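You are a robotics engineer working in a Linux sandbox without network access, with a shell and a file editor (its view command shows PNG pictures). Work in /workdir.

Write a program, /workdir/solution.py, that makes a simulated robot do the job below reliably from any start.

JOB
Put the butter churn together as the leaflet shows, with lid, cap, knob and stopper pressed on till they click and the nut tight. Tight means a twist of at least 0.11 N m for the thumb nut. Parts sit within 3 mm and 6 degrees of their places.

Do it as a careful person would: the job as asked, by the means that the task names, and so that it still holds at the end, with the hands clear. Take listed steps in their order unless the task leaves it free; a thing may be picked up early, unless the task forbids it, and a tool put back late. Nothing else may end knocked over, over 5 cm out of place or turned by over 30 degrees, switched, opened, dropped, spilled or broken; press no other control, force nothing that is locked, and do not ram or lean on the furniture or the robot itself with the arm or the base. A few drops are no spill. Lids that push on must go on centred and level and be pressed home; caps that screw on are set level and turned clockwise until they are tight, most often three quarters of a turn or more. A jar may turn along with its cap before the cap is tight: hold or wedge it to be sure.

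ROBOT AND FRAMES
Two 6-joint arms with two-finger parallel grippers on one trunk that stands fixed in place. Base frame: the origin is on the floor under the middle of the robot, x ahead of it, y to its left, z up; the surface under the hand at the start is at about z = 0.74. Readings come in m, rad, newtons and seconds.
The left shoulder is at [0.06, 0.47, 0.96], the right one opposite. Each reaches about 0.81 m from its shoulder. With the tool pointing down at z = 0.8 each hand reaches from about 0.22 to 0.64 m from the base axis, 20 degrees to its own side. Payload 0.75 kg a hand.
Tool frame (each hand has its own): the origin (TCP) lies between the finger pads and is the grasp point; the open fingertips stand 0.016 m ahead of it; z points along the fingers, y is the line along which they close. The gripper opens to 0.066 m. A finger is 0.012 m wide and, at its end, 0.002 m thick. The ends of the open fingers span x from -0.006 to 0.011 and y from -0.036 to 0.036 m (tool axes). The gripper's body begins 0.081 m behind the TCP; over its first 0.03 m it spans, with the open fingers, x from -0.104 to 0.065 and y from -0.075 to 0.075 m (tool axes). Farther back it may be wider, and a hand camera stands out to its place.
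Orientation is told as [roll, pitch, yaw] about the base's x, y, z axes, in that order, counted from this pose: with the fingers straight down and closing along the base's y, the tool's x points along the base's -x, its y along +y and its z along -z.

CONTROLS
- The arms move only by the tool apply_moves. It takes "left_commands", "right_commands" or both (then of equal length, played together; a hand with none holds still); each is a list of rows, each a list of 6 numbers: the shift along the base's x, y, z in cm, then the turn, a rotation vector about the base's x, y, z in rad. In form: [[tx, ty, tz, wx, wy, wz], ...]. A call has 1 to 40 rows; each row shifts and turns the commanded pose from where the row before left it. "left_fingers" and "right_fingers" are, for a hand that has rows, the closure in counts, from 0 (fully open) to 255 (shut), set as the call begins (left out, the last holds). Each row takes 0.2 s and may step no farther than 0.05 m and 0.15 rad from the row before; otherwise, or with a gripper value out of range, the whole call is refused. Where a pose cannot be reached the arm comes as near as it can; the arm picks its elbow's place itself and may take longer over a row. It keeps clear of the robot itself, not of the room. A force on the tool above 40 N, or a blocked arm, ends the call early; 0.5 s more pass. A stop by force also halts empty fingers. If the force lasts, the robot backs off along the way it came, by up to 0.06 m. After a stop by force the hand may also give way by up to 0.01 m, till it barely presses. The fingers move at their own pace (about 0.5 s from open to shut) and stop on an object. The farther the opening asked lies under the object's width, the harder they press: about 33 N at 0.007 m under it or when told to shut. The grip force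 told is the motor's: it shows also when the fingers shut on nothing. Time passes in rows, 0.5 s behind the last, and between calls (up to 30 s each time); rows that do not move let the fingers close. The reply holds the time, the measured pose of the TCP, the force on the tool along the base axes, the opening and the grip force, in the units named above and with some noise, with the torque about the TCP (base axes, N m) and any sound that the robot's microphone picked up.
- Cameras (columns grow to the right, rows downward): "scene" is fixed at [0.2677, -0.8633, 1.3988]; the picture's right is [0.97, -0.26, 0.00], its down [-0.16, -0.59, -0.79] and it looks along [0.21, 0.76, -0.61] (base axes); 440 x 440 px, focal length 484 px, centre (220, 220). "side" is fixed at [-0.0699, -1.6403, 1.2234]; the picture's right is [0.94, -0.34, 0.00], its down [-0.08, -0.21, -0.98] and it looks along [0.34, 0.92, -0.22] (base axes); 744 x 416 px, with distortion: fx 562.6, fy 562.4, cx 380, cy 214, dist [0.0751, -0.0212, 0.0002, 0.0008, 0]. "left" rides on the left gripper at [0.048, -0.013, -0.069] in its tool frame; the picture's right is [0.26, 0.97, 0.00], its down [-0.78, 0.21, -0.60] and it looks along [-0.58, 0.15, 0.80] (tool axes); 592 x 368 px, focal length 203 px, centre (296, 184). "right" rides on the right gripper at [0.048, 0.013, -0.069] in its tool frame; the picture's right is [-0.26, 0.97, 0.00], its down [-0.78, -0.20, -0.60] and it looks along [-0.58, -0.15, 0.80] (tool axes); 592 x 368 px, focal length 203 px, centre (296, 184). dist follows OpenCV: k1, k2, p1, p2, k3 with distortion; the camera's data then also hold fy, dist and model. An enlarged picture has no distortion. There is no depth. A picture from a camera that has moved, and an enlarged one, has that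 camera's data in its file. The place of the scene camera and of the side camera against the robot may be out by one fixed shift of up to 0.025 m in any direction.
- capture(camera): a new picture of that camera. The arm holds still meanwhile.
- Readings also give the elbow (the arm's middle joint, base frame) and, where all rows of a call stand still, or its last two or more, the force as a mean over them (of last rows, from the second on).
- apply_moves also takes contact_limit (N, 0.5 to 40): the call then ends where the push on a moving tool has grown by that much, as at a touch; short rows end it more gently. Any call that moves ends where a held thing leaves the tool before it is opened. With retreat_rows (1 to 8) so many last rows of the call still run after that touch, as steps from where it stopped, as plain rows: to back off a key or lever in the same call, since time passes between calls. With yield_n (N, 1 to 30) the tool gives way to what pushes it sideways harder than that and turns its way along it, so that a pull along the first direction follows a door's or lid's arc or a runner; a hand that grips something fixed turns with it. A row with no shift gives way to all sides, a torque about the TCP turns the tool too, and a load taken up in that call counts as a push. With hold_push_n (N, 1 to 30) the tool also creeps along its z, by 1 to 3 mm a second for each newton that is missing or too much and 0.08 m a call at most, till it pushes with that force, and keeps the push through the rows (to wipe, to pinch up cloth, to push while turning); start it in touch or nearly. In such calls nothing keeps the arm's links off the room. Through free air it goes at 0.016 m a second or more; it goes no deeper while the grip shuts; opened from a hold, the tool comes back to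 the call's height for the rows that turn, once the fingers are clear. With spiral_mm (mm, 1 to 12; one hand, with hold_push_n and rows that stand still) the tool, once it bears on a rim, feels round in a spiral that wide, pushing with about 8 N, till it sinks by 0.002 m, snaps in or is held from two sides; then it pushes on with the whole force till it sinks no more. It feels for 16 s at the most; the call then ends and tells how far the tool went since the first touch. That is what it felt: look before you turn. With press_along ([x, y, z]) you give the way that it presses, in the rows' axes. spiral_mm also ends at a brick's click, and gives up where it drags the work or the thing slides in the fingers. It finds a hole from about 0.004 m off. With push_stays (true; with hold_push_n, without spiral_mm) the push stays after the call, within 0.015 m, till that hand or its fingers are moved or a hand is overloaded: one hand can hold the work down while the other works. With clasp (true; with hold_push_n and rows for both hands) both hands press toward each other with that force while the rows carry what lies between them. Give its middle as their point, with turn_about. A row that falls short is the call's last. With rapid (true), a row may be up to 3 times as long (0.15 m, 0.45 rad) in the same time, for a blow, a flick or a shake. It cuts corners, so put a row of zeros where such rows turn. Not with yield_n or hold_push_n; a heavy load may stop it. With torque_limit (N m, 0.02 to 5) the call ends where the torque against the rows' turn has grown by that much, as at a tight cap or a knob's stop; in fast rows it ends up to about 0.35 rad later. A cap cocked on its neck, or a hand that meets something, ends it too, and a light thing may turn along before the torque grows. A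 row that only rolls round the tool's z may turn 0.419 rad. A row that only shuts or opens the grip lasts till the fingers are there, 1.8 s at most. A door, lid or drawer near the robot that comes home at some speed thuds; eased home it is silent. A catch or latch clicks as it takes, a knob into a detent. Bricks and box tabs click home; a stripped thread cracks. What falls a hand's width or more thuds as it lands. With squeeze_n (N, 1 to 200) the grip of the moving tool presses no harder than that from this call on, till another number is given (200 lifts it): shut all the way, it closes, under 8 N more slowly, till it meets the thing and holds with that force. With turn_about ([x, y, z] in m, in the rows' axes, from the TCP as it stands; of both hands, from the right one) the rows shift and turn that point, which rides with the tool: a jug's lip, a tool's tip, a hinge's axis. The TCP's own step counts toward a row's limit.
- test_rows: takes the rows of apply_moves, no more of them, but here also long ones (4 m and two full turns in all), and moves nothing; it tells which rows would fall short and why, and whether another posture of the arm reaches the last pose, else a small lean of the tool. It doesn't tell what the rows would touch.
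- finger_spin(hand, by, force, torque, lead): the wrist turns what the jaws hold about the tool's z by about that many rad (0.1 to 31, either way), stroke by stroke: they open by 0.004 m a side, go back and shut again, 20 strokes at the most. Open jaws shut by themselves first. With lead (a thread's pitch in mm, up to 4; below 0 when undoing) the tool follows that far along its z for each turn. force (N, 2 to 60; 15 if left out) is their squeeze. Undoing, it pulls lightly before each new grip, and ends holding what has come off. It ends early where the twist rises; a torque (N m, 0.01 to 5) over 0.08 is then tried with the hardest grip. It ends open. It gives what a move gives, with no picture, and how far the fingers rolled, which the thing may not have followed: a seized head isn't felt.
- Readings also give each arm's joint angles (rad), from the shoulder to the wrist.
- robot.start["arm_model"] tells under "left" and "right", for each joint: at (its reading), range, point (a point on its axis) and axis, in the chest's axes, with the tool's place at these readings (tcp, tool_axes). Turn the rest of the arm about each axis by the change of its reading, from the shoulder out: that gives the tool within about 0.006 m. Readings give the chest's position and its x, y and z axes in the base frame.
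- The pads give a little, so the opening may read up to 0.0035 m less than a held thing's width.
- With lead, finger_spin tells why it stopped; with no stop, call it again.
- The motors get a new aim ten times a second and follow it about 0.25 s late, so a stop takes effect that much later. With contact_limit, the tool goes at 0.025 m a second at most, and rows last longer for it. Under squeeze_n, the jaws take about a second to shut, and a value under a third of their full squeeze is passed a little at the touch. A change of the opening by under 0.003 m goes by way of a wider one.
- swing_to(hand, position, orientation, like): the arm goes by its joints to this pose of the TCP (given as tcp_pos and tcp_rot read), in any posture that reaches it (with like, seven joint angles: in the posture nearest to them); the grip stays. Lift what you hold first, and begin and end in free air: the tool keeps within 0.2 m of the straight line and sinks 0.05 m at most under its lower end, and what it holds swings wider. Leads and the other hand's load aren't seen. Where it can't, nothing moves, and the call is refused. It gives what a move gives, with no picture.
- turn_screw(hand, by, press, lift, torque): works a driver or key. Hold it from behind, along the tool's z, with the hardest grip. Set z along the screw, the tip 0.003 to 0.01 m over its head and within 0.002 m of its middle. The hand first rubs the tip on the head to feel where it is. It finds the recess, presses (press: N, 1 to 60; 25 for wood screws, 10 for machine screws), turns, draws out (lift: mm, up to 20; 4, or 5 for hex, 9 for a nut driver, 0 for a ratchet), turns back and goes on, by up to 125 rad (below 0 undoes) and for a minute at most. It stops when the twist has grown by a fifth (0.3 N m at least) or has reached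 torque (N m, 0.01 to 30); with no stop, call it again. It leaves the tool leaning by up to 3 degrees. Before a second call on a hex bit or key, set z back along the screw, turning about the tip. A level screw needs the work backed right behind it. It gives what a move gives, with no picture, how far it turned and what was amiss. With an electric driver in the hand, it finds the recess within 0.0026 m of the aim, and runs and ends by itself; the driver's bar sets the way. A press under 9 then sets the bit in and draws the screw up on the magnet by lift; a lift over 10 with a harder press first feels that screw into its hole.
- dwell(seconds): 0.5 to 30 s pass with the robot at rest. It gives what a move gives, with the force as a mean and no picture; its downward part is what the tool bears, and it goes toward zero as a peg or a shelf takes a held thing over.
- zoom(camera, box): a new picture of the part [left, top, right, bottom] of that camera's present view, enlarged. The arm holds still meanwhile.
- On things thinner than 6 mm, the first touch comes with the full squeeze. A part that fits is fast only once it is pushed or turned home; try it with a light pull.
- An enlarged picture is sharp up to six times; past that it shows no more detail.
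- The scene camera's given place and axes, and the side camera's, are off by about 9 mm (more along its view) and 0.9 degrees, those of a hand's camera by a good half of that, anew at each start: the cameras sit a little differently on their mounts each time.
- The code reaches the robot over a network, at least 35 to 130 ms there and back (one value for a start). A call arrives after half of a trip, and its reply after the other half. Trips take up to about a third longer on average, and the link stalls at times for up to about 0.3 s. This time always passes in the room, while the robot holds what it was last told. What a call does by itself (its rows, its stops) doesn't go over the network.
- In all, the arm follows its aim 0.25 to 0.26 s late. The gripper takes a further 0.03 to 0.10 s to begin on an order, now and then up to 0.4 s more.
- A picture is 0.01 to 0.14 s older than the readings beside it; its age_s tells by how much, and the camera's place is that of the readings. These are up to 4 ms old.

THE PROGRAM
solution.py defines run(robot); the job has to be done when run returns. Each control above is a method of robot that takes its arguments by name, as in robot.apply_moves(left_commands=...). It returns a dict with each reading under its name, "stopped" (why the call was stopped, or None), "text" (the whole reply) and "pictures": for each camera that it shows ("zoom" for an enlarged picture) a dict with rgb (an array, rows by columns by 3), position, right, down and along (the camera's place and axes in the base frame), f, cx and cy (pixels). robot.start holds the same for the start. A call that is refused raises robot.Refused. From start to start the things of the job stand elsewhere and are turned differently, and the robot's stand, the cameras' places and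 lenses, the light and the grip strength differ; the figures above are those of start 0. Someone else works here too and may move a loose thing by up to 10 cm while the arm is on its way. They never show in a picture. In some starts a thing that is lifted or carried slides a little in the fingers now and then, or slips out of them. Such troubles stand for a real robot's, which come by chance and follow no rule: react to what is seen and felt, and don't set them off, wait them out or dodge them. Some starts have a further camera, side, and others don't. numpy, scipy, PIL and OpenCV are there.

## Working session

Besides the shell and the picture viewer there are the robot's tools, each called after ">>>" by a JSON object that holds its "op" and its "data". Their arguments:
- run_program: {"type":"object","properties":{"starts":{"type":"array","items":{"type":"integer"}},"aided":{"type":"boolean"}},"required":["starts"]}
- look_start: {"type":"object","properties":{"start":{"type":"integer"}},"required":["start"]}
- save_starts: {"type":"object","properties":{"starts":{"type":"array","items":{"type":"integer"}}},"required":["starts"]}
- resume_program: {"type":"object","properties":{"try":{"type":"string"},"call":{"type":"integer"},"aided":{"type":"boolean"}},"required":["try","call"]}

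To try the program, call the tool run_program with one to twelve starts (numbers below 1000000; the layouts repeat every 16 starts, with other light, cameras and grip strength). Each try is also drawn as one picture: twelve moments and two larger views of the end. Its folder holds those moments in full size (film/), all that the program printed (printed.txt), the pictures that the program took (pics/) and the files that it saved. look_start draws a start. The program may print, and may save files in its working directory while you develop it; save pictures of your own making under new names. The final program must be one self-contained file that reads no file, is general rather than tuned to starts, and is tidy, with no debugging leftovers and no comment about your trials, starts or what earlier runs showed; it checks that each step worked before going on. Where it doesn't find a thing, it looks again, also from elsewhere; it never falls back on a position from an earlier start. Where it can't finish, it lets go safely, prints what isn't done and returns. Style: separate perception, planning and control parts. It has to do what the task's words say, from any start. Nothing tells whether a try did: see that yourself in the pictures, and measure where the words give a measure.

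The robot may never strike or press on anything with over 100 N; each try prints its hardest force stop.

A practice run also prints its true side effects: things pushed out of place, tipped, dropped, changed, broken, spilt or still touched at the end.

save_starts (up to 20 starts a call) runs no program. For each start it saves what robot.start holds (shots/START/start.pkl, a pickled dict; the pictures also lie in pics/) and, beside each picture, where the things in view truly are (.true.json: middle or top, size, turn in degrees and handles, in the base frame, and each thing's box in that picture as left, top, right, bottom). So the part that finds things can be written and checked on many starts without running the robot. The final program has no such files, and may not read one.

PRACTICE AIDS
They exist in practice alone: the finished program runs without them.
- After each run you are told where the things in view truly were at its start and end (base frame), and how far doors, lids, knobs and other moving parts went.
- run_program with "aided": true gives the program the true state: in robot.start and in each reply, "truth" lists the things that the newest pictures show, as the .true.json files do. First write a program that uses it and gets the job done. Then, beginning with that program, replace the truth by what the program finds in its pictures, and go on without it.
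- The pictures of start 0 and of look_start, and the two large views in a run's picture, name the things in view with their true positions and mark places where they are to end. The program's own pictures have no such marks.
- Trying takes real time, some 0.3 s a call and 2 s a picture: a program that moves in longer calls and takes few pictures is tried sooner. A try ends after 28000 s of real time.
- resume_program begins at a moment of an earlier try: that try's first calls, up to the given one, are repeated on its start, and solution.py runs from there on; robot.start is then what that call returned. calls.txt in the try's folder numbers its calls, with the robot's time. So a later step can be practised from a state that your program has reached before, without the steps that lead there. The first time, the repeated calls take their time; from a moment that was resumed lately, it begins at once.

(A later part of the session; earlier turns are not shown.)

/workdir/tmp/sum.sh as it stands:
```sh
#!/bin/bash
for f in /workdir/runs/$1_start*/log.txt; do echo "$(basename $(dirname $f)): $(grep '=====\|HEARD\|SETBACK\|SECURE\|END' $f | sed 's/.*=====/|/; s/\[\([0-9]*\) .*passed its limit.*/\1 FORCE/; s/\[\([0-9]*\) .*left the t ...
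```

```bash
cd /workdir; sed -n 330,630p src/g_job.py; cat src/dev.py
```

```text
        hand.arm.relax()
        hand.move(tips_at(0.045, spin))

    def secure(self, newest):
        """Presses the parts again, the newest first, while one of them has not clicked or has popped loose."""
        snaps = self.room.snaps()
        for part in [newest] + 2 * snaps:
            if part in snaps and self.link.clicks < len(snaps):
                log('SECURE', part.name, self.link.clicks, len(snaps))  #dev
                self.press_from_above(part)
        if self.link.clicks < len(snaps):
            print(f"after the {newest.name} a click is missing, though all parts have been pressed hard")
        self.link.clicks = len(snaps)

    def snap_on(self, part, hover):
        """Puts on a round part that clicks: first pressed in the grip, then if need be from above."""
        if part not in self.room.built:
            hand = self.put_on(part, ALL_ROUND, hover, 0.4 * hover)
            try:
                hand.press_home((6, 9, 12, 15, 18))
            finally:
                hand.let_go()
            if part not in self.room.built:
                self.confirm(hand, part, 0.4 * hover)
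        self.secure(part)
        if not self.sits(self.worker, part, 2.2 * MM):
            raise Setback(f"the {part.name} is not pressed home")

    # ---- the steps ----

    def stand_jar(self):
        """Clears the spot where both hands can work from straight above, and stands the jar there."""
        room, spot = self.room, self.WORK_SPOT
        for part in PARTS[1:]:
            if part in room.places and room.distance(part, spot) < (0.08 if part is PADDLE else 0.125):
                self.put_aside(self.take(part))
        hand = self.fetch(JAR)
        hand.set_down(spot)
        frame = hand.sight(JAR, 0.015)
        if angle_between(frame[:3, 2], Z) > 3 * DEG or norm(frame[:2, 3] - spot) > 0.02:
            raise Setback("the jar does not stand level on its spot")
        room.add(JAR)

    def stand_paddle(self):
        """Fingers that lean far would come to lie on the jar's rim: they let go once the foot is in the socket."""
        hand = self.fetch(PADDLE)

        def over_socket(height):
            return pose(carry(self.room.places[JAR], seat_of(PADDLE)[:3, 3]) + Z * height, rotation)

        rotation = np.eye(3)
        rotation = hand.placing([over_socket(0) @ spun(spin) for spin in ALL_ROUND], 0.14, [JAR])[:3, :3]
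        self.look_at_churn(hand, over_socket(0.142) @ inverse(hand.held), PADDLE)
        hand.check_load()
        hand.arm.rebase()
        hand.move(shifted(hand.hand_for(over_socket(0.0)), Z * (hand.load[2, 3] - over_socket(0.0)[2, 3])),
                  hand.hand_for(over_socket(0.105)))
        hand.sight(JAR, 0.008)
        hand.arm.rebase()
        hand.move(hand.hand_for(over_socket(0.102)), hand.hand_for(over_socket(0.042)))
        hand.check_load()

        def aim():
            hand.sight(JAR, 0.006)
            return over_socket(0.02)

        hand.line_up(aim, 1.5)
        if hand.lower(over_socket(9 * MM * (hand.lean() > 52 * DEG))) > 5 * MM:
            raise Setback("the paddle does not go into its socket")
        hand.let_go(0.03)
        self.confirm(hand, PADDLE, 3 * MM)

    def fit_lid(self):
        if LID not in self.room.built:
            self.lay_lid()
        self.press_from_above(LID)
        self.secure(LID)
        self.measure_square(self.worker)

    def lay_lid(self):
        """The lid hides the jar, so the jar is measured from two places aside, and its place inferred for between."""
        room, hand = self.room, self.fetch(LID)
        turned = turn(Z * self.LID_TURN)

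        def hand_at(point, height):
            return hand.hand_for(pose(point + Z * height, turned))

        over = hand_at(room.places[JAR][:3, 3], 0.172)
        aside = min(circle(12), key=lambda way: sum(hand.doubt_from(shifted(over, way * offset), JAR, Z * JAR.height)
                                                    for offset in (0.11, 0.055)))
        hand.travel(shifted(over, aside * 0.11))
        hand.check_load()
        hand.sight(JAR, 0.02)
        self.inspect(hand, PADDLE)
        seen = [[carry(room.places[part], Z * part.height) for part in (JAR, PADDLE)]]
        hand.move(shifted(over, aside * 0.055))
        hand.sight(JAR, 0.008)
        seen.append([carry(room.places[part], Z * part.height) for part in (JAR, PADDLE)])
        rim, pin = 2 * np.array(seen[1]) - np.array(seen[0])
        log('seen', np.array(seen) * 1e3, rim * 1e3, pin * 1e3)  #dev
        hand.move(hand_at(pin, 0.012))
        hand.line_up(lambda: pose(pin + Z * 0.004, turned), 1.5)
        hand.move(hand_at(pin, -0.012), pace=0.003)
        hand.line_up(lambda: pose(rim + Z * 0.004, turned), 1.2)
        hand.lower(pose(rim - Z * 0.009, turned))
        hand.check_load()
        log('  REL lid', (hand.load[:3, 3] - rim) * 1e3, fmt(hand.load)); TR('lid', 'jar', 'paddle')  #dev
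        askew = hand.load[2, 3] > rim[2] - 0.0015 or angle_between(hand.load[:3, 2], Z) > 3 * DEG
        if askew and not hand.has_clicked():
            raise Setback("the lid does not go into the jar")
        hand.let_go()
        shift = room.places[LID][:3, 3] - room.seat(LID)[:3, 3]
        room.places.update({part: shifted(room.places[part], shift) for part in (JAR, PADDLE)})
        room.add(LID)

    def measure_square(self, hand):
        """Finds how the square on the paddle's shaft is turned, where it stands out of the lid."""
        lid = hand.sight(LID, 0.008)
        foot = pose(carry(lid, seat_of(PADDLE)[:3, 3] - seat_of(LID)[:3, 3]), self.room.places[PADDLE][:3, :3])
        foot = spun(heading(foot[:3, 0]), foot[:3, 3])
        view = hand.camera.view(carry(foot, SHAFT_END.creases[::5, :3]), 0.004)
        fits = [fit_pose(SHAFT_END, foot @ spun(angle), [view], MM, (0.7 * MM, 1e-4, 0.2))
                for angle in np.array([0, -15, 15, -30, 30, 45]) * DEG]
        fit = max(fits, key=lambda fit: fit.score + 0.04 * (fit is fits[0]))
        log('  square', [(round(f.score, 2), round(heading(f.frame[:3, 0]) / DEG)) for f in fits]); SHOW(view, SHAFT_END, fit); TR('paddle', 'lid')  #dev
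        if fit.score < 0.25:
            raise Setback("the paddle's shaft does not show in the lid")
        self.room.places[PADDLE] = fit.frame

    def turn_on_lid(self, part):
        return heading((inverse(self.room.places[LID]) @ self.room.places[part])[:3, 0])

    def fit_gear(self):
        hand = self.put_on(GEAR, self.turn_on_lid(PADDLE) + np.arange(4) * np.pi / 2, 0.021, 1.5 * MM, 8 * DEG)
        hand.let_go()
        self.confirm(hand, GEAR)

    def fit_cap(self):
        self.snap_on(CAP, 0.012)
        self.inspect(self.worker, GEAR)

    def fit_wheel(self):
        """The crank is turned toward the arm that will bring the knob."""
        side = self.hand_to_take(KNOB).side if KNOB in self.room.places else -1
        hand = self.put_on(WHEEL, meshing_turns(self.turn_on_lid(GEAR), side), 0.045, 1.5 * MM, 3 * DEG)
        hand.let_go()
        self.confirm(hand, WHEEL)

    def fit_nut(self):
        """Runs the nut down stroke by stroke and tightens it, while the other hand holds the churn by its filler."""
        if self.nut_is_on():
            self.return_to_nut(self.worker)
        else:
            self.start_nut()
        hand, holder = self.worker, self.worker.partner
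        try:
            self.roll_back(hand)
            self.hold_churn(holder)
            self.run_down(hand)
        finally:
            hand.arm.grip(NUT.width + 0.012, 3)
            hand.back_off(Z * 0.03)
            holder.arm.grip(0.046)
            holder.back_off(-0.06 * holder.pose[:3, 2])
        holder.park()
        if not self.sits(hand, NUT, 1.5 * MM):
            raise Setback("the nut is stuck above its seat")

    def nut_is_on(self):
        room = self.room
        if self.worker.part is not NUT and NUT not in room.places:
            self.scout.find([NUT])
            if gap(room.places[NUT], room.seat(NUT))[0] < 0.01:
                room.add(NUT)
        return NUT in room.built

    def start_nut(self):
        """Sets the nut on the post and gives it a first stroke, bearing down so that it cannot draw the lid up."""
        room, hand = self.room, self.put_on(NUT, ALL_ROUND, 0.0135, THREAD_LENGTH + 1.3 * MM, roll=-1.2)
        if not hand.holds_straight(6.5 * DEG):
            raise Setback("the nut has slid in the fingers")
        room.places[NUT], hand.part = shifted(room.seat(NUT), Z * THREAD_LENGTH), None
        room.add(NUT)
        hand.arm.press(5.0, 4, 1)
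        log('  first press', hand.arm.force, hand.pose[:3, 3] * 1e3)  #dev
        hand.arm.roll(self.WRIST_ROLL - hand.arm.q[5], 0.08, 1.5 * MM, torque_limit=0.08)
        log('  first stroke', hand.arm.force, hand.pose[:3, 3] * 1e3, hand.arm.q[5])  #dev
        hand.arm.grip(NUT.width + 0.012, 3)
        hand.sight(LID, 0.011)
        TR('nut', 'lid')  #dev

    def round_nut(self, rotation, height=0.0):
        """The hand's pose with the fingertips on both sides of the nut, or so high above that."""
        return pose(self.room.places[NUT][:3, 3] + Z * (height + 0.005) - rotation @ NUT_GRIP, rotation)

    def return_to_nut(self, hand):
        rotations = [tool_rotation(0, 0, spin) for spin in ALL_ROUND]
        rotation = rotations[hand.best_of(list(map(self.round_nut, rotations)), NUT.width + 0.012, without=[NUT])]
        hand.arm.grip(NUT.width + 0.012)
        self.look_at_churn(hand, self.round_nut(rotation, 0.04), NUT)
        self.inspect(hand, NUT)
        hand.arm.rebase()
        hand.move(self.round_nut(rotation, 0.04), self.round_nut(rotation, 0.015))
        hand.track(NUT)
        hand.arm.rebase()
        hand.move(self.round_nut(rotation), pace=0.004)

    def hold_churn(self, hand):
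        """Grips the filler's neck from the far side, leaning clear of the hand at the nut."""
        rotation, seen = tool_rotation(-140 * DEG * hand.side, 65 * DEG, np.pi), self.room.places[LID]

        def at_neck(back=0.0, up=0.0):
            neck = carry(self.room.places[LID], np.array([FILLER, 0, 22.5]) * MM)
            return pose(neck + Z * up - rotation @ (FINGERTIP + Z * (back - 0.004)), rotation)

        def goal():
            hand.sight(LID, 0.005)
            return at_neck()

        hand.travel(at_neck(0.06, 0.01), opening=0.046, alone=False)
        for back, up, radius in ((0.03, 0.005, 0.025), (0.0, 0.003, 0.008)):
            hand.sight(LID, radius)
            hand.arm.rebase()
            hand.move(at_neck(back, up), pace=0.005)
        hand.steer(goal, np.array([1.5, 1.5, 2.0]))
        hand.arm.relax()
        hand.arm.grip(0.034, 2)
        hand.arm.grip(0.0, 5)
        self.room.update(LID, seen)
        if abs(hand.arm.width - 0.027) > 0.004:
            raise Setback("the filler's neck is not in the grip")

    def run_down(self, hand):
        def goal():
            hand.track(NUT)
            return self.round_nut(turn_onto(hand.pose[:3, 2], -Z) @ hand.pose[:3, :3])

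        for _ in range(12):
            hand.steer(goal, np.array([1.0, 1.2, 1.5]))
            hand.arm.relax()
            hand.arm.grip(0.0, 5)
            if abs(hand.arm.width - NUT.width) > 0.003:
                raise Setback("the nut is not in the grip")
            if self.stroke(hand) and self.tighten(hand):
                return
            self.roll_back(hand)
        raise Setback("the nut does not get tight")

    def stroke(self, hand):
        """Turns the nut as far as the wrist goes; tells whether the twist rose before that."""
        before = hand.arm.q[5]
        stopped = hand.arm.roll(self.WRIST_ROLL - before, 0.08, 0.8 * THREAD_PITCH, torque_limit=0.08)
        height = max(0.0, (self.room.places[NUT] - self.room.seat(NUT))[2, 3]
                     - THREAD_PITCH * (hand.arm.q[5] - before) / (2 * np.pi))
        self.room.places[NUT] = shifted(self.room.seat(NUT), Z * height)
        log('  stroke', stopped, hand.arm.q[5], hand.arm.twisting, round(height * 1e3, 1), hand.arm.force)  #dev
        return stopped

    def roll_back(self, hand):
        hand.arm.grip(NUT.width + 0.012, 3)
        hand.arm.roll(-self.WRIST_ROLL - hand.arm.q[5])

    def tighten(self, hand):
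        """Turns on in small steps till the twist reads well over what is asked plus the wrist's own friction."""
        hand.arm.relax()
        twists = []
        for _ in range(10):
            hand.arm.roll(0.035, 0.02)
            twists.append(hand.arm.twisting)
            if len(twists) > 3 and np.mean(twists[-2:]) > self.TIGHT:
                break
        log('  tighten', np.array(twists), hand.arm.width); hand.camera.view(); TR('nut', 'lid')  #dev
        hand.arm.roll(-0.02)
        return max(np.convolve(twists, [0.5, 0.5])) > 0.8 * self.TIGHT

    def fit_knob(self):
        self.snap_on(KNOB, 0.02)

    def fit_stopper(self):
        self.snap_on(STOPPER, 0.014)


def run(robot):
    robot = Spy(robot)  #dev
    if RESUME: robot.start = Unpick(open(RESUME, 'rb')).load()['start']  #dev
    job = Job(robot)
    job = DEVJOB(job, robot)  #dev
    try:
        job.work()
    except MISHAPS as setback:
        print("stopped:", setback)
        job.regain()
    job.withdraw()
    missing = [part.name for part in PARTS if part not in job.room.done]
    print("not done: " + ", ".join(missing) if missing else "the churn is put together")
    FINAL(job)  #dev


import pickle, time, os, io, traceback
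np.set_printoptions(suppress=True, linewidth=200, precision=2)
LOG=open('log.txt','w') if os.path.exists('.link') else None
DEV={'n':0,'robot':None,'truth':{},'t':0,'calls':0}
def log(*a): print(f"[{DEV['calls']} {DEV['t']:.0f}s]",*a,file=LOG,flush=True)
class Spy:
    def __init__(s,r): s.r=r; s.start=r.start; s.Refused=r.Refused; DEV['robot']=s; s.note(r.start)
    def note(s,x):
        for t in x.get('truth',[]):
            if 'yaw' in t and 'board' not in t['name']: DEV['truth'][t['name'].split()[-1]]=t
        DEV['t']=x.get('time',DEV['t'])
        return x
    def __getattr__(s,k):
        f=getattr(s.r,k)
        def g(**kw):
            x=s.note(f(**kw)); DEV['calls']+=1
            if x.get('stopped') or x.get('heard'): log('  >',k,x.get('stopped'),'HEARD',x.get('heard'))
            return x
        return g
def TR(*names):
    for n in names:
        t=DEV['truth'].get(n)
        if t: log('   truth',n,t['centre'],t.get('yaw'),'tilt',t.get('tilt'),t.get('foot_top_z'))
def TD(part,frame):
    t=DEV['truth'].get(part.name)
    if not t: return ''
    c=carry(frame,part.middle+(X*.0153 if part is WHEEL else 0))
    return f"err{((c-t['centre'])*1e3).round().astype(int)} T{t.get('tilt')}"
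def SHOW(view,shape,fit):
    DEV['n']+=1
    if not LOG: return
    im=(255*(view.rgb/255.)**.8).astype(np.uint8)
    _,px,n=view.edges(shape,fit.frame)
    for p,m in zip(px,n):
        t=np.array([m[1],-m[0]])*1.2
        cv2.line(im,tuple(((p-t)*16).round().astype(int)),tuple(((p+t)*16).round().astype(int)),(255,0,255),1,cv2.LINE_AA,4)
    cv2.putText(im,f"{DEV['n']} c{DEV['calls']} s{fit.score:.2f} c{fit.colour:.2f} n{fit.count}",(4,im.shape[0]-6),0,.6,(255,255,0),2)
    cv2.imwrite(f"v{DEV['n']:03d}.jpg",im[...,::-1],[1,80])
    if DEV.get('keep'): pickle.dump((view.rgb,view.f,view.centre,view.camera,view.screens and [(s.__dict__,f) for s,f in view.screens],shape.__dict__,fit.frame,fit.score),open(f"v{DEV['n']:03d}.pkl",'wb'))
def SURVEY(view,patch,hand):
    if not LOG or not view: return
    cv2.imwrite(f"s{DEV['calls']:03d}.jpg",view.rgb[...,::-1],[1,85])
    pickle.dump(dict(rgb=view.rgb,f=view.f,centre=view.centre,camera=view.camera,hand=view.hand,width=hand.arm.width,patch=patch,truth=DEV['truth']),open(f"s{DEV['calls']:03d}.pkl",'wb'))
def fmt(T): return f"{(T[:3,3]*1e3).round(1)} tilt {angle_between(T[:3,2],Z)/DEG:.1f} yaw {heading(T[:3,0])/DEG:.1f}"
BYNAME={p.name:p for p in PARTS}
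class Pick(pickle.Pickler):
    def persistent_id(s,o): return o.name if isinstance(o,Part) else None
class Unpick(pickle.Unpickler):
    def persistent_load(s,n): return BYNAME[n]
def checkpoint(name,job):
    st={'room':job.room.__dict__,'dev':{k:DEV[k] for k in('truth','calls','n')},'start':dict(DEV['robot'].start),'clicks':job.link.clicks,
        'job':{k:v for k,v in job.__dict__.items() if k not in('link','room','hands','scout','worker') and not callable(v)},'worker':job.hands.index(job.worker),
        'H':[dict(arm={a:b for a,b in h.arm.__dict__.items() if a not in('robot','body')},mount=h.camera.mount,errors=h.camera.errors,cov=h.camera.covariance,part=h.part,held=h.held,grip=None) for h in job.hands]}
    Pick(open(f'ck_{name}.pkl','wb')).dump(st); log('CHECKPOINT',name,'call',DEV['calls'],f'cpu {time.process_time():.0f}')
def DEVJOB(job,robot):
    if RESUME:
        st=Unpick(open(RESUME,'rb')).load(); robot.start=st['start']; DEV.update(st['dev']); job=Job(robot)
        job.room.__dict__.update(st['room']); job.__dict__.update(st['job']); job.link.clicks=st['clicks']; job.worker=job.hands[st['worker']]
        for h,d in zip(job.hands,st['H']):
            h.arm.__dict__.update(d['arm']); h.camera.mount=d['mount']; h.camera.errors=d.get('errors',np.zeros(6)); h.camera.covariance=d.get('cov',h.camera.covariance); h.part=d['part']; h.held=d['held']
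        job.prepare=lambda:None
    if UNTIL=='survey': job.work=lambda:job.attempt(job.prepare); job.withdraw=lambda:None
    if UNTIL in BYNAME:
        global checkpoint; ck=checkpoint
        def checkpoint(name,job):
            ck(name,job)
            if name==UNTIL: raise Setback('until '+name)
    if UNTIL=='views':
        job.scout.find=lambda parts:[job.scout.survey(p,0.0) for p in Scout.PATCHES+Scout.FRONT]; job.work=lambda:job.attempt(job.prepare); job.withdraw=lambda:None
    return job
def FINAL(job): log('END',[p.name for p in job.room.done],f'cpu {time.process_time():.0f}')
```

```bash
cd /workdir; cat src/d_plan.py; cat src/b2_parts.py
```

```text
# =============================================================================
# Planning
# =============================================================================

def lattice(low, high, step):
    """Points on the faces of a box given in mm."""
    axes = [np.linspace(a, b, 2 + int((b - a) / step)) for a, b in zip(low, high)]
    points = np.array(list(itertools.product(*axes)))
    return points[np.any((points == low) | (points == high), axis=1)] * MM


HAND_BODY = np.vstack([lattice((-22, -75, -111), (22, 75, -81), 24), lattice((38, -30, -105), (76, 30, -75), 24),
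                       lattice((45, -30, -75), (64, 30, -56), 24), lattice((-104, -22, -140), (-20, 22, -95), 24),
                       lattice((-30, -35, -225), (30, 35, -111), 36)])


def finger_points(opening):
    rings = np.array([finger_ring(z, opening, side) for side in (-1, 1)
                      for z in (16, 10, 3, -5, -14, -24, -36, -48, -62)])
    return np.vstack([rings, (rings + np.roll(rings, 1, axis=1)) / 2]).reshape(-1, 3) * MM


class Room:
    """Where the parts are believed to be, and how much space is left round them.

    The hands keep off the robot's stand and off all that lies behind the farthest part, where the leaflet leans.
    """

    STAND_FRONT, STAND_TOP, BACK_SLOPE = 0.17, 0.85, 0.45

    def __init__(self):
        self.places, self.last_seen, self.built, self.done = {}, {}, [], []
        self.back, self.boards = 0.6, np.zeros((0, 2))

    def update(self, part, frame):
        """Notes a part's place; the parts of the churn move together."""
        if part in self.built:
            change = frame @ inverse(self.places[part])
            for other in self.built:
                self.places[other] = change @ self.places[other]
        self.places[part] = frame
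        self.back = max(self.back, carry(frame, part.hull)[:, 0].max() + 0.035)

    def add(self, part):
        if part not in self.built:
            self.built.append(part)

    def snaps(self):
        return [part for part in self.built if part in SNAPS]

    def lose(self, part, point):
        self.places.pop(part, None)
        self.built = [other for other in self.built if other is not part]
        self.last_seen[part] = np.array(point)

    def note_boards(self, spots):
        self.boards = np.unique(np.round(np.vstack([self.boards, spots]), 2), axis=0)

    def neighbours(self, part, point, distance):
        return [other for other, frame in self.places.items()
                if other is not part and norm((frame[:3, 3] - point)[:2]) < distance + other.size / 2]

    def riders(self, part):
        return {other: np.array(place) * MM for other, place in RIDERS.get(part, {}).items() if other in self.done}

    def shape_of(self, part):
        """The part's shape with all that is fast on it, which helps to measure it."""
        return part.shape.joined([(other.shape, place) for other, place in self.riders(part).items()])

    def seat(self, part, spin=0.0):
        return self.places[SEATS[part][0]] @ seat_of(part, spin)

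    def over_jar(self, point):
        return JAR in self.built and norm((point - self.places[JAR][:3, 3])[:2]) < 0.07

    def top_of_churn(self):
        return max(part.highest(self.places[part]) for part in self.built)

    def clearance(self, points, without=()):
        """The least distance from the points to anything but the table."""
        least = min(np.min(np.maximum(points[:, 0] - self.STAND_FRONT, points[:, 2] - self.STAND_TOP)),
                    np.min(self.back + self.BACK_SLOPE * (points[:, 2] - TABLE) - points[:, 0]))
        for part, frame in self.places.items():
            local = (points - frame[:3, 3]) @ frame[:3, :3]
            local = local[np.abs(local - part.middle).max(axis=1) < part.size + 0.06]
            if len(local) and part not in without:
                least = min(least, part.distance(local))
        return float(least)

    def hand_clearance(self, hand, opening, without=(), floor=TABLE):
        """The space round the fingers, and that round the hand's body less what it needs beyond them."""
        body = carry(hand, HAND_BODY)
        return min(self.clearance(carry(hand, finger_points(opening)), without),
                   self.clearance(body) - 0.006, body[:, 2].min() - floor - 0.002)

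    def in_the_way(self, points, shift):
        """The parts that the points would come close to if they were shifted."""
        swept = np.vstack([points + shift * share for share in np.linspace(0, 1, 2 + int(norm(shift) / 0.02))])
        return [part for part, frame in self.places.items() if part.distance(carry(inverse(frame), swept))
                < min(0.03 if part is PADDLE else 0.015, part.distance(carry(inverse(frame), points)) - 0.002)]

    def board_cover(self, spot, shift, radius):
        """How many square centimetres of board a disc would run onto if it were shifted from a spot."""
        ahead = self.boards - spot
        along = np.clip(ahead @ shift / max(shift @ shift, 1e-9), 0, 1)
        return int(np.sum((np.linalg.norm(ahead - along[:, None] * shift, axis=1) < radius)
                          & (np.linalg.norm(ahead, axis=1) > radius)))

    def distance(self, part, spot):
        return np.linalg.norm(carry(self.places[part], part.hull)[:, :2] - spot, axis=1).min()

    def free_spot(self, spots, wanted):
        """The first of the spots on the table that has the wanted radius free, or else the roomiest."""
        return max(spots, key=lambda spot: min([wanted] + [self.distance(part, spot) for part in self.places]))


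class Grip:
    """A way to take a part: the tool's pose in its frame, with the fingers leaning about the line they close on.

    The nut is held near the axis of the wrist, all else in the middle of the fingertips, and the paddle's shaft
    the deeper the more it crosses them. Unless a grip is ready, the part has to be set down and taken anew,
    which the paddle on its narrow foot would hardly stand.
    """

    def __init__(self, part, hold, spin, lean, penalty):
        self.part, self.width, self.opening = part, hold.width, max(hold.width + 0.022, 0.036)
        self.ready = penalty < 0.6 and part.allows(lean, DEG)
        self.cost = penalty + 2 * abs(lean) + 0.5 * (lean != 0) + 10 * (part is PADDLE and not self.ready)
        rotation = turn(Z * spin) @ turn(Y * lean) @ TOOL_DOWN
        point = hold.point + Z * (24 if part is PADDLE else 4) * MM * abs(np.sin(lean))
        if part is JAR:
            point = turn(Z * spin) @ point
        tips = NUT_GRIP if part is NUT and lean == 0 else FINGERTIP - Z * 6 * MM * abs(np.sin(lean)) * (part is PADDLE)
        self.pose = pose(point - rotation @ tips, rotation)

    def fouls(self):
        """Whether the shut fingers would meet more of the part than the place where they hold it."""
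        return self.part is not JAR and self.part.distance(carry(self.pose, finger_points(self.width + 0.002))) < 0


def all_grips(part, frame, outward):
    """The grips on a part; those on a round one start from the way it leans, or else from a way outward."""
    way = frame[:3, :3].T @ (Z if frame[2, 2] < np.cos(8 * DEG) else outward)
    for hold in part.holds:
        for spin, penalty in hold.turns or [(heading(way) + angle, 0) for angle in np.arange(0, 360, 10) * DEG]:
            for lean in np.arange(-150, 151, 5) * DEG:
                if (frame[2, :3] @ (np.cos(spin), np.sin(spin), 0)) * np.sin(lean) + frame[2, 2] * np.cos(lean) > 0.5:
                    yield Grip(part, hold, spin, lean, penalty)


def standoff(part, frame, hand, space):
    """The pose straight above the hand's at which the fingertips leave that much space over the part."""
    return shifted(hand, Z * max(0.005, part.highest(frame) + space - carry(hand, FINGERTIP)[2]))


def meshing_turns(gear_turn, side):
    """Turns of the wheel on the lid at which its teeth mesh, with the crank over the lid, to one side of the filler."""
    pitch = 2 * np.pi / WHEEL_TEETH
    tooth = wrap(gear_turn + np.pi / GEAR_TEETH, 2 * np.pi / GEAR_TEETH)
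    turns = pitch / 2 - tooth * GEAR_TEETH / WHEEL_TEETH + pitch * np.arange(WHEEL_TEETH)
    return [np.pi + angle for angle in turns if 38 * DEG < side * wrap(angle) < 66 * DEG]


def route(body, room, start, goal, points, partner, floor, margin=0.03):
    """Joint angles along a way between two tool poses, or None if there is no clear one.

    The points that ride with the tool keep off the room, off the other hand's points and above the floor.
    """
    first, last = body.solve(start), body.solve(goal)
    partner = cKDTree(partner)

    def space(q):
        _, places, tool = body.chain(q)
        riding = carry(tool, points)
        forearm = places[2] + np.linspace(0, 1, 7)[:, None] * (places[3] - places[2])
        return min(room.clearance(riding), room.clearance(forearm) - 0.035,
                   partner.query(riding, distance_upper_bound=0.05)[0].min() - 0.01)

    def height(q):
        return carry(body.forward(q), points)[:, 2].min() - floor + margin

    def steps(a, b):
        ends = [body.forward(q) for q in (a, b)]
        distance, angle = gap(*ends)
        elbow_step = 0.04 if min(map(body.slack, ends)) < 0.045 else 0.1
        count = int(max(distance / 0.02, angle / 0.1, np.abs(a - b).max() / 0.1, abs(a[2] - b[2]) / elbow_step)) + 1
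        return [a + (b - a) * k / count for k in range(1, count + 1)]

    def raised(tool, level, reach):
        place = body.shoulder + turn(Z * body.bearing(tool[:3, 3])) @ X * min(reach, body.reach(tool[:3, 3]))
        return body.solve(pose([*place[:2], max(level, tool[2, 3])], tool[:3, :3]), 0.02)

    def length(way):
        return sum(gap(body.forward(a), body.forward(b))[0] + 0.02 for a, b in zip(way, way[1:]))

    def lack_at(q):
        """Near its ends a way may be as tight as they are."""
        at = body.forward(q)[:3, 3]
        return max(min(margin, *(left[k] - 0.003 + 0.3 * norm((at - end)[:2]) for end, left in ends)) - measure(q)
                   for k, measure in enumerate((space, height)))

    ends = [(body.forward(q)[:3, 3], (space(q), height(q))) for q in (first, last)]
    ways = [[first, last]]
    for level, reach in itertools.product(np.arange(0.80, 1.16, 0.04), (1.0, 0.56, 0.5, 0.42, 0.33, 0.25)):
        a, b = raised(start, level, reach), raised(goal, level, reach)
        ways += [[first, *vias, last] for vias in ([a], [b], [a, b]) if all(q is not None for q in vias)]
    best, best_lack = None, 0.6 * margin
    for way in sorted(ways, key=length):
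        joints, lack = [q for a, b in zip(way, way[1:]) for q in steps(a, b)], 0.0
        for q in joints:
            lack = max(lack, lack_at(q))
            if lack >= best_lack:
                break
        if lack < best_lack:
            best, best_lack = joints, lack
        if lack <= 0:
            break
    if best_lack > 0: log('route lacks', round(best_lack, 4))  #dev
    return best
FULL_OPENING = 0.066
FINGERTIP, NUT_GRIP = np.array([[3.0, 0, 16.0], [1.6, 0, 16.0]]) * MM
TABLE, BOARD, GROUND = 0.74, 0.748, 0.744
FARTHEST = 0.8  # no arm reaches the table farther ahead

# Distances in mm: the lid's post and filler from its middle, the crank's pin from the wheel's.
POST, FILLER, CRANK = 38.0, -34.0, 50.7
GEAR_TEETH, WHEEL_TEETH = 12, 26
JAR_RINGS = np.array([54.1, 42.2])
JAR_WEIGHT = 6.5  # N


def finger_ring(z, opening, side):
    """Corners of a finger's section, in mm."""
    back = 16 - z
    near, far, inner, outer = 8 + 0.198 * back, -1.94 - 0.358 * back, 0.101 * back - 0.1, 1.63 + 0.446 * back
    return [(x, side * (opening / MM / 2 + y), z)
            for x, y in ((near, inner), (near, outer), (far, outer), (far, inner))]


def jaws(opening):
    """The two fingers in the tool's frame."""
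    shape = Shape()
    for side in (-1, 1):
        shape.taper(finger_ring(16, opening, side), finger_ring(-22, opening, side), "black")
        shape.solid(finger_ring(-21, opening, side) + finger_ring(-42, opening, side))
        shape.solid([(x, side * (opening / MM / 2 + y), z) for y in (6.2, 31) for x, z in
                     ((-24, -41), (20, -39), (26.5, -45), (28, -52), (24, -58), (20, -80), (-25, -80))])
    return shape


def jar_shape():
    shape = Shape().lathe([(55.5, 1), (55.5, 130), (51.6, 130)], solid=False)
    shape.lathe([(radius, 0) for radius in JAR_RINGS], solid=False)
    return shape.lathe([(11.1, 7.3), (11.1, 23.3), (8.3, 23.3), (5.2, 20.1), (5.2, 8)], "ivory", faint=(4,))


def shaft_end_shape(step):
    """The square and the pin at the top of the paddle."""
    shape = Shape().prism(box(-3.2, 3.2, 3.2), 129.8, 139.3, step=step)
    return shape.lathe([(2.6, 139.3), (2.6, 145.6), (1.7, 147.8), (0, 147.8)])


def paddle_shape():
    shape = shaft_end_shape(1.5).lathe([(0, 0), (3.5, 0), (5, 2), (5, 129.8), (2.5, 129.8)], "steel", faint=(2, 4))
    for k, (low, high) in enumerate([(23.7, 50.7), (57.9, 84.7)] * 2):
        shape.prism(box(6, 41, 2.75) @ turn(Z * k * np.pi / 2)[:2, :2].T, low, high, "wood", step=3.5)
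    return shape


def lid_shape():
    shape = Shape().lathe([(48.5, 0), (51, 8.2), (58, 8.2), (58, 14.2), (12, 14.2)], "red", faint=(4,))
    shape.lathe([(11.5, 15.2), (5.3, 15.2), (5.3, 5)], "brass", faint=(2,))
    shape.lathe([(13.9, 14.2), (13.9, 25.8), (10, 25.8), (10, 5)], "red", at=(FILLER, 0), faint=(3,))
    shape.lathe([(11, 14.2), (11, 16.2), (5, 16.2)], "red", at=(POST, 0), faint=(2,))
    return shape.lathe([(5, 16.2), (5, 47.3), (4, 47.3), (4, 55.5), (3, 57.6), (0, 57.6)], "steel", at=(POST, 0))


def gear_shape():
    shape = Shape().lathe([(0, 0), (9.33, 0), (9.33, 9.5), (5.5, 9.5)], "brass", faint=(3,))
    shape.teeth(GEAR_TEETH, 15 * DEG, [(9.33, 1.3), (12, 1.1), (13.8, 0.4)], 0.1, 9.4)
    return shape.prism(box(-3.55, 3.55, 3.55), 0, 9.5, step=0.9, hole=True)


def wheel_shape():
    shape = Shape().lathe([(0, 0), (23.5, 0), (23.5, 9.6), (11, 9.6), (11, 30.2), (5.35, 30.2), (5.35, 9)],
                          "ivory", faint=(6,))
    shape.teeth(WHEEL_TEETH, 0.0, [(23.5, 1.3), (26, 1.25), (28, 0.35)], 0.2, 9.4)
    shape.prism(box(9, 58.1, 7), 25.6, 29.6, "ivory", hidden=(3,))
    return shape.lathe([(3.4, 29.6), (3.4, 45.1), (2.3, 46.1), (0, 46.1)], "steel", at=(CRANK, 0))


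def turned_shape(material, *profile, faint=()):
    return Shape().lathe(profile, material, faint=faint)


class Hold:
    """A place to grip a part, in mm: the point on which the fingertips close, and the width there.

    They close along the part's y, turned by one of the turns (degrees, each with its cost) or by half a round more.
    A round part has no turns.
    """

    def __init__(self, point, width, turns=None):
        self.point, self.width = np.array(point) * MM, width * MM
        self.turns = turns and [((angle + half) * DEG, cost) for angle, cost in turns.items() for half in (0, 180)]


class Part:
    """A loose thing: its looks, its bulk as cylinders (x, y, radius, low, high), and where it can be held.

    mark is the height and the radius of its most telling patch, which is of the given material.
    period is the turn after which it looks the same, 0 for a round thing; lies are its tilts once it has fallen over.
    leans is the range of the fingers' angle to its axis (degrees) in which it can be put in its place.
    """

    def __init__(self, name, shape, bulk, material, mark, *holds, period=0.0, lies=(), leans=(-10, 10)):
        self.name, self.shape, self.material, self.period, self.lies = name, shape, material, period, lies
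        self.bulk, self.mark, self.holds, self.width = np.array(bulk) * MM, np.array(mark) * MM, holds, holds[0].width
        self.leans = np.array(leans) * DEG
        self.corners = shape.creases[ConvexHull(shape.creases[:, :3]).vertices, :3]
        self.hull = np.vstack([circle(12 if r < 0.02 else 24) * r + (x, y, z) for x, y, r, low, high in self.bulk
                               for z in np.linspace(low, high, 2 + int((high - low) / 0.03))])
        self.height = self.hull[:, 2].max()
        self.middle = np.array([0, 0, self.height / 2])
        self.size = float(np.ptp(self.hull, axis=0).max())

    def lowest(self, frame):
        return carry(frame, self.corners)[:, 2].min()

    def highest(self, frame):
        return carry(frame, self.corners)[:, 2].max()

    def allows(self, lean, excess):
        return self.leans[0] - excess < lean < self.leans[1] + excess

    def distance(self, points):
        """The least distance from points in the part's frame to its bulk, below 0 inside."""
        out = np.linalg.norm(points[:, None, :2] - self.bulk[:, :2], axis=2) - self.bulk[:, 2]
        up = np.maximum(self.bulk[:, 3] - points[:, 2:], points[:, 2:] - self.bulk[:, 4])
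        return np.min(np.hypot(np.maximum(out, 0), np.maximum(up, 0)) + np.minimum(np.maximum(out, up), 0))


JAR = Part("jar", jar_shape(), [(0, 0, 56, 0, 130)], "ivory", (0, 25), Hold((0, 53.7, 108), 4), leans=(-60, 60))
PADDLE = Part("paddle", paddle_shape(), [(0, 0, 5, 0, 148), (0, 0, 41, 23, 83)], "wood", (54, 22),
              Hold((0, 0, 105), 10), period=np.pi, lies=[45, 90, 110], leans=(-20, 70))
LID = Part("lid", lid_shape(), [(0, 0, 58, 0, 12), (POST, 0, 5, 12, 58), (FILLER, 0, 14, 12, 26)], "red", (14, 50),
           Hold((POST, 0, 32), 10, {90 + off: abs(off) / 20 for off in range(-90, 90, 10)}), period=2 * np.pi)
GEAR = Part("gear", gear_shape(), [(0, 0, 13.8, 0, 9.5)], "brass", (6, 12),
            Hold((0, 0, 2.5), 27, dict.fromkeys(range(0, 180, 30), 0)), period=np.pi / 2, lies=[90])
CAP = Part("cap", turned_shape("black", (2.75, 8), (2.75, 1.1), (3.8, 0), (8, 0), (8, 11), (6, 13), (0, 13),
                               faint=(0,)),
           [(0, 0, 8, 0, 13)], "black", (7, 8), Hold((0, 0, 3.5), 16), lies=[90])
WHEEL = Part("wheel", wheel_shape(),
             [(0, 0, 28, 0, 9.5), (0, 0, 11, 9, 30), *((x, 0, 7, 25, 29.6) for x in (13, 21, 29, 37, 45, 52)),
              (CRANK, 0, 3.4, 30, 46)], "ivory", (12, 26),
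             Hold((0, 0, 15), 22, {off: abs(off) / 40 for off in range(-20, 21, 10)}),
             Hold((CRANK, 0, 33.5), 7, {90 + off: 2 + abs(off) / 60 for off in range(-90, 90, 10)}), period=2 * np.pi)
NUT = Part("nut", turned_shape("steel", (0, 0), (12.5, 0), (13.5, 1), (13.5, 11), (12.5, 12), (4.35, 12), (4.35, 2),
                               faint=(6,)),
           [(0, 0, 13.5, 0, 12)], "steel", (7, 13), Hold((0, 0, 4), 26), lies=[90], leans=(0, 0))
KNOB = Part("knob", turned_shape("wood", (3.5, 8), (3.5, 1.1), (4.6, 0), (9.5, 0), (9.5, 30), (7.5, 32), (0, 32),
                                 faint=(0,)),
            [(0, 0, 9.5, 0, 32)], "wood", (16, 12), Hold((0, 0, 16), 19), lies=[90])
STOPPER = Part("stopper", turned_shape("blue", (0, 0), (8, 0), (9.8, 4), (9.8, 10), (13, 10), (13, 19.9), (11, 22),
                                       (0, 22), faint=(2,)),
               [(0, 0, 10, 0, 10), (0, 0, 13, 10, 22)], "blue", (14, 13), Hold((0, 0, 12.5), 26), lies=[65])
PARTS = [JAR, PADDLE, LID, GEAR, CAP, WHEEL, NUT, KNOB, STOPPER]
SNAPS = [LID, CAP, KNOB, STOPPER]
SHAFT_END = shaft_end_shape(0.7)

# Where each part's origin belongs: on which other part, and where in that one's frame (mm).
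SEATS = {PADDLE: (JAR, (0, 0, 8)), LID: (JAR, (0, 0, 122)), GEAR: (LID, (0, 0, 15.5)), CAP: (LID, (0, 0, 26.1)),
         WHEEL: (LID, (POST, 0, 16.2)), NUT: (LID, (POST, 0, 47.5)), KNOB: (WHEEL, (CRANK, 0, 29.6)),
         STOPPER: (LID, (FILLER, 0, 15.8))}
THREAD_LENGTH, THREAD_PITCH = 6.9 * MM, 1.25 * MM
# The round parts that, once on, never shift against another one, with their places in its frame (mm).
RIDERS = {LID: {part: SEATS[part][1] for part in (CAP, NUT, STOPPER)}, WHEEL: {NUT: (0, 0, 31.3)}}


def seat_of(part, spin=0.0):
    return spun(spin, np.array(SEATS[part][1]) * MM)
```

```bash
cd /workdir; diff -r src_047 src_048 | grep -v '^Only'; tmp/sum.sh 047; tmp/sum.sh 048
```

```text
diff -r src_047/b2_parts.py src_048/b2_parts.py
148a149
> SNAPS = [LID, CAP, KNOB, STOPPER]
diff -r src_047/d_plan.py src_048/d_plan.py
45a46,52
>     def add(self, part):
>         if part not in self.built:
>             self.built.append(part)
> 
>     def snaps(self):
>         return [part for part in self.built if part in SNAPS]
> 
diff -r src_047/e_control.py src_048/e_control.py
32c32,33
<     """The robot's controls. A refusal becomes a setback, and the clicks that are heard are counted."""
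---
>     """The robot's controls. A refusal becomes a setback. The clicks that are heard are counted, less the pops
>     with which parts come loose again."""
43c44,45
<             self.clicks += any(sound in str(reply.get("heard")) for sound in ("snap", "click"))
---
>             heard = str(reply.get("heard"))
>             self.clicks += heard.count("snap") + heard.count("click") - heard.count("pop")
diff -r src_047/f_hand.py src_048/f_hand.py
343a344,348
>     def has_clicked(self):
>         """Whether the held part has snapped on; the slightest pull would undo that or lift the churn."""
>         return (self.part in SNAPS and self.room.over_jar(self.load[:3, 3])
>                 and self.arm.robot.clicks > len(self.room.snaps()))
> 
404c409
<             if left < 0.0003 or height - left < 0.25 * down or self.arm.force[2] > self.BORNE:
---
>             if left < 0.0003 or height - left < 0.25 * down or self.arm.force[2] > self.BORNE or self.has_clicked():
407,408c412,413
<     def press_home(self, clicks, forces):
<         """Bears down, and harder and harder till more than so many clicks have been heard."""
---
>     def press_home(self, forces):
>         """Bears down, harder and harder while a click is missing."""
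412c417
<             if self.arm.robot.clicks > clicks:
---
>             if self.arm.robot.clicks >= len(self.room.snaps()) + (self.part in SNAPS):
414d418
<         self.arm.relax()
419c423,426
<         self.arm.relax()
---
>         if self.has_clicked():
>             self.room.add(part)
>         else:
>             self.arm.relax()
461a469,470
>         if self.has_clicked():
>             self.let_go()
464a474,475
>         if self.part is None and self.arm.width < 0.036:
>             self.arm.grip(self.arm.width + 0.012)
468,469d478
<         if self.part is None and self.arm.width < 0.036:
<             self.arm.grip(self.arm.width + 0.012)
diff -r src_047/g_job.py src_048/g_job.py
120d119
<         self.clicks_before = {}
130a130
>             self.attempt(partial(self.secure, part))
256d255
<             self.clicks_before[part] = self.link.clicks
258a258,259
>                 if hand.has_clicked():
>                     return hand
303c304,312
<         self.room.built.append(part)
---
>         self.room.add(part)
> 
>     def press_from_above(self, part):
>         """Presses a part with the fingertips: the bare lid round its bearing, later on its post."""
>         hand, point, opening = self.worker, Z * part.height, 0.005
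>         if part is LID and GEAR in self.room.built:
>             point = point + np.array([POST, 0, 1.5 * (NUT in self.room.built)]) * MM
>         elif part is LID:
>             point, opening = Z * 15.2 * MM, 0.017
305,306d313
<     def press_from_above(self, hand, part, point, opening, forces):
<         """Presses a part home with the fingertips on a point of it, till it clicks."""
322c329,330
<         hand.press_home(self.clicks_before[part], forces)
---
>         hand.press_home((10, 14, 17, 20, 23))
>         hand.arm.relax()
324,325c332,342
<         if self.link.clicks == self.clicks_before[part]:
<             raise Setback(f"the {part.name} has not clicked")
---
> 
>     def secure(self, newest):
>         """Presses the parts again, the newest first, while one of them has not clicked or has popped loose."""
>         snaps = self.room.snaps()
>         for part in [newest] + 2 * snaps:
>             if part in snaps and self.link.clicks < len(snaps):
>                 log('SECURE', part.name, self.link.clicks, len(snaps))  #dev
>                 self.press_from_above(part)
>         if self.link.clicks < len(snaps):
>             print(f"after the {newest.name} a click is missing, though all parts have been pressed hard")
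>         self.link.clicks = len(snaps)
332c349
<                 hand.press_home(self.clicks_before[part], (6, 9, 12, 15, 18))
---
>                 hand.press_home((6, 9, 12, 15, 18))
335,337c352
<             if self.link.clicks > self.clicks_before[part]:
<                 self.room.built.append(part)
<             else:
---
>             if part not in self.room.built:
339,340c354
<         if self.link.clicks == self.clicks_before[part]:
<             self.press_from_above(self.worker, part, Z * part.height, 0.005, (10, 14, 18, 22))
---
>         self.secure(part)
357c371
<         room.built.append(JAR)
---
>         room.add(JAR)
391c405,406
<         self.press_from_above(self.worker, LID, Z * 15.2 * MM, 0.017, (10, 14, 17, 20, 23))
---
>         self.press_from_above(LID)
>         self.secure(LID)
419d433
<         self.clicks_before[LID] = self.link.clicks
423c437,438
<         if hand.load[2, 3] > rim[2] - 0.0015 or angle_between(hand.load[:3, 2], Z) > 3 * DEG:
---
>         askew = hand.load[2, 3] > rim[2] - 0.0015 or angle_between(hand.load[:3, 2], Z) > 3 * DEG
>         if askew and not hand.has_clicked():
426,427c441,443
<         room.update(JAR, shifted(room.places[JAR], room.places[LID][:3, 3] - self.room.seat(LID)[:3, 3]))
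<         room.built.append(LID)
---
>         shift = room.places[LID][:3, 3] - room.seat(LID)[:3, 3]
>         room.places.update({part: shifted(room.places[part], shift) for part in (JAR, PADDLE)})
>         room.add(LID)
487c503
<                 room.built.append(NUT)
---
>                 room.add(NUT)
491c507
<         """Sets the nut on the post and gives it a first stroke before letting go."""
---
>         """Sets the nut on the post and gives it a first stroke, bearing down so that it cannot draw the lid up."""
495,508c511,519
<         hand.arm.relax()
<         hand.arm.press(2.0, 3, 1)
<         hand.arm.roll(self.WRIST_ROLL - hand.arm.q[5], 0.08, 0.0007, torque_limit=0.08)
<         offset = Z * THREAD_LENGTH
<         with contextlib.suppress(Setback):
<             hand.check_load()
<             hand.track(LID)
<             offset = (inverse(room.seat(NUT)) @ hand.load)[:3, 3]
<         log('  REL started', offset * 1e3); TR('nut')  #dev
<         if norm(offset[:2]) > 2.5 * MM or offset[2] > THREAD_LENGTH + 2 * MM:
<             raise Setback("the nut has not caught its thread")
<         hand.arm.relax()
<         room.places[NUT], hand.part = shifted(room.seat(NUT), Z * min(offset[2], THREAD_LENGTH)), None
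<         room.built.append(NUT)
---
>         room.places[NUT], hand.part = shifted(room.seat(NUT), Z * THREAD_LENGTH), None
>         room.add(NUT)
>         hand.arm.press(5.0, 4, 1)
>         log('  first press', hand.arm.force, hand.pose[:3, 3] * 1e3)  #dev
>         hand.arm.roll(self.WRIST_ROLL - hand.arm.q[5], 0.08, 1.5 * MM, torque_limit=0.08)
>         log('  first stroke', hand.arm.force, hand.pose[:3, 3] * 1e3, hand.arm.q[5])  #dev
>         hand.arm.grip(NUT.width + 0.012, 3)
>         hand.sight(LID, 0.011)
>         TR('nut', 'lid')  #dev
570c581
<         stopped = hand.arm.roll(self.WRIST_ROLL - before, 0.08, 0.0007, torque_limit=0.08)
---
>         stopped = hand.arm.roll(self.WRIST_ROLL - before, 0.08, 0.8 * THREAD_PITCH, torque_limit=0.08)
047_start11: | jar | paddle | lid 167 snap | gear | cap 244 snap | wheel | nut 321 ! the nut has not caught its thread 328 ! the lid is not where it was 332 FORCE 332 FORCE 336 FORCE 336 FORCE 340 FORCE 340 FORCE 344 FORCE 344 FORCE 348 FORCE 348 FORCE 353 pop 359 pop END cpu 54 
047_start14: | jar | paddle | lid 157 snap | gear 184 ! the gear has slid in the fingers | cap 310 snap | wheel | nut 388 pop 393 snap | knob 547 snap | stopper 584 snap END cpu 69 
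047_start2: | jar | paddle | lid 159 snap | gear 172 ! the gear is not where it was | cap 266 snap | wheel | nut | knob 515 snap | stopper 549 snap END cpu 67 
047_start20: | jar 65 ! the jar is not where it was 90 LOST None 90 ! stopped in row 8 (right hand): the held thing left the tool; the commanded pose is now the measured one | paddle | lid 198 snap | gear | cap 310 snap | wheel | nut | knob 577 snap | stopper 615 snap END cpu 87 
047_start22: | jar 91 ! the gear is in the way | paddle | lid 232 snap | gear | cap 303 snap | wheel | nut | knob 526 snap | stopper 566 snap 571 pop END cpu 72 
047_start26: | jar | paddle | lid 155 snap | gear | cap 272 snap | wheel | nut 409 ! the nut does not go on 427 pop | knob 557 snap 564 snap | stopper 600 snap END cpu 87 
047_start30: | jar | paddle | lid 160 snap | gear | cap 276 snap | wheel | nut | knob 518 snap | stopper 562 snap END cpu 66 
047_start4: | jar | paddle | lid 166 snap | gear | cap 280 snap | wheel | nut | knob 542 snap | stopper 579 snap END cpu 72 
047_start6: | jar 62 ! the knob is in the way | paddle | lid 207 snap | gear | cap 327 snap | wheel | nut 408 pop 413 snap | knob 535 snap | stopper 567 snap 572 pop END cpu 68 
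047_start7: | jar 63 ! the cap is not where it was | paddle | lid 159 snap | gear | cap 262 snap | wheel | nut 343 pop 346 ! the nut has not caught its thread 354 ! the lid is not where it was 358 thud, thud 368 ! the lid is not where it was 382 ! the lid is not where it was 396 ! the lid is not where it was 410 ! the lid is not where it was 424 ! the lid is not where it was END cpu 69 
047_start8: | jar 80 ! the jar is not where it was | paddle | lid 201 snap | gear | cap 294 snap | wheel | nut | knob 571 snap | stopper 608 snap 613 pop END cpu 107 
047_start9: | jar | paddle | lid 196 snap | gear | cap 294 snap | wheel | nut | knob 537 snap | stopper 576 snap END cpu 76 
048_start11: | jar | paddle | lid 161 snap | gear | cap 243 snap 245 pop SECURE cap 1 2 253 snap | wheel | nut 326 pop 328 snap | knob 439 ! the knob is not where it was 498 ! the knob is not where it was 551 thud 559 ! the knob is not where it was 601 LOST None 601 ! stopped in row 4 (left hand): the held thing left the tool; the commanded pose is now the measured one 694 ! the wheel has shifted 704 ! the wheel has shifted 754 thud 762 ! the knob is not where it was END cpu 126 
048_start16: | jar | paddle | lid 166 snap | gear | cap 240 snap 243 pop SECURE cap 1 2 SECURE lid 1 2 SECURE cap 1 2 SECURE lid 1 2 SECURE cap 1 2 323 ! the cap is not where it was 324 thud, thud, thud, thud 339 ! the cap is not where it was 353 ! the cap is not where it was 367 ! the cap is not where it was 381 ! the cap is not where it was 395 ! the cap is not where it was 409 ! the cap is not where it was END cpu 77 
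048_start19: | jar | paddle | lid 157 snap | gear | cap 283 snap | wheel | nut 485 LOST None 489 ! stopped in row 14 (right hand): the held thing left the tool; the commanded pose is now the measured one | knob 612 ! the knob is not where it was 671 ! the knob is not where it was 725 thud 733 ! the knob is not where it was 767 FORCE 767 FORCE 785 FORCE 785 FORCE 801 FORCE 801 FORCE 819 FORCE 819 FORCE END cpu 143 
048_start21: | jar | paddle 92 ! the paddle is not where it was | lid 190 snap | gear | cap 281 snap | wheel | nut 358 pop 360 snap 384 ! the left hand does not come to its place 394 ! the wheel is not where it was | knob 587 ! the knob is not where it was 830 ! the left hand cannot take the knob 841 ! the left hand cannot take the knob 852 ! the left hand cannot take the knob 863 ! the left hand cannot take the knob 874 ! the left hand cannot take the knob 885 ! the left hand cannot take the knob END cpu 133 
048_start23: | jar | paddle | lid 186 snap | gear | cap 258 snap | wheel | nut 337 pop 339 snap 420 LOST None 424 ! stopped in row 38 (right hand): the held thing left the tool; the commanded pose is now the measured one | knob 518 ! the knob is not where it was 583 ! the knob is not where it was 638 thud 646 ! the knob is not where it was 736 ! the knob does not sit in its place 786 ! the knob is not where it was 837 thud 845 ! the knob is not where it was 939 ! the knob is not where it was END cpu 182 
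048_start27: | jar 58 ! the jar is not where it was | paddle | lid 183 snap | gear | cap 270 snap | wheel | nut 349 pop 351 snap 375 ! the left hand does not come to its place 385 ! the wheel is not where it was 446 ! the nut has shifted | knob 615 snap | stopper 699 snap END cpu 107 
048_start28: | jar | paddle | lid 178 snap | gear | cap 283 snap 285 pop SECURE cap 1 2 294 snap | wheel | nut | knob 528 thud 536 ! the knob is not where it was 561 ! the right hand cannot take the knob 568 ! the right hand cannot take the knob 575 ! the right hand cannot take the knob 582 ! the right hand cannot take the knob 589 ! the right hand cannot take the knob 596 ! the right hand cannot take the knob END cpu 128 
048_start33: | jar | paddle | lid 167 snap | gear | cap 262 snap 263 pop SECURE cap 1 2 272 snap | wheel | nut 386 pop 388 snap | knob 567 ! the knob is not where it was 628 ! the knob is not where it was 691 ! the knob is not where it was 756 ! the knob is not where it was 815 ! the knob is not where it was 878 ! the knob is not where it was 946 ! the knob is not where it was END cpu 175 
048_start42: | jar | paddle | lid 168 snap | gear | cap 283 snap 284 pop SECURE cap 1 2 293 snap | wheel | nut | knob 518 thud 526 ! the knob is not where it was 549 ! the right hand cannot take the knob 560 ! the right hand cannot take the knob 571 ! the right hand cannot take the knob 582 ! the right hand cannot take the knob 593 ! the right hand cannot take the knob 604 ! the right hand cannot take the knob END cpu 122 
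048_start45: | jar | paddle | lid 180 snap | gear | cap 289 snap | wheel | nut 439 LOST None 443 ! stopped in row 19 (left hand): the held thing left the tool; the commanded pose is now the measured one | knob 569 ! the knob is not where it was 632 ! the knob is not where it was 698 ! the knob is not where it was 763 ! the knob is not where it was 790 ! the knob is not where it was 848 thud 853 ! the lid is not where it was 868 ! the knob is not where it was END cpu 159 
048_start47: 182 ! not found: gear | jar | paddle | lid 468 snap | gear | cap 559 snap | wheel | nut | knob 807 thud 815 ! the knob is not where it was 904 thud 912 ! the knob is not where it was 1018 thud 1025 ! the wheel is not where it was 1038 ! the knob is not where it was 1116 thud 1124 ! the knob is not where it was 1172 thud 1180 ! the knob is not where it was 1199 FORCE 1199 FORCE END cpu 191 
048_start7: | jar 63 ! the cap is not where it was | paddle | lid 171 snap | gear | cap 261 snap 262 pop SECURE cap 1 2 271 snap | wheel | nut 353 pop 355 snap | knob 520 ! the knob is not where it was 588 ! the knob is not where it was 609 ! the right hand cannot take the knob 617 ! the right hand cannot take the knob 624 ! the right hand cannot take the knob 631 ! the right hand cannot take the knob 638 ! the right hand cannot take the knob END cpu 141 
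```

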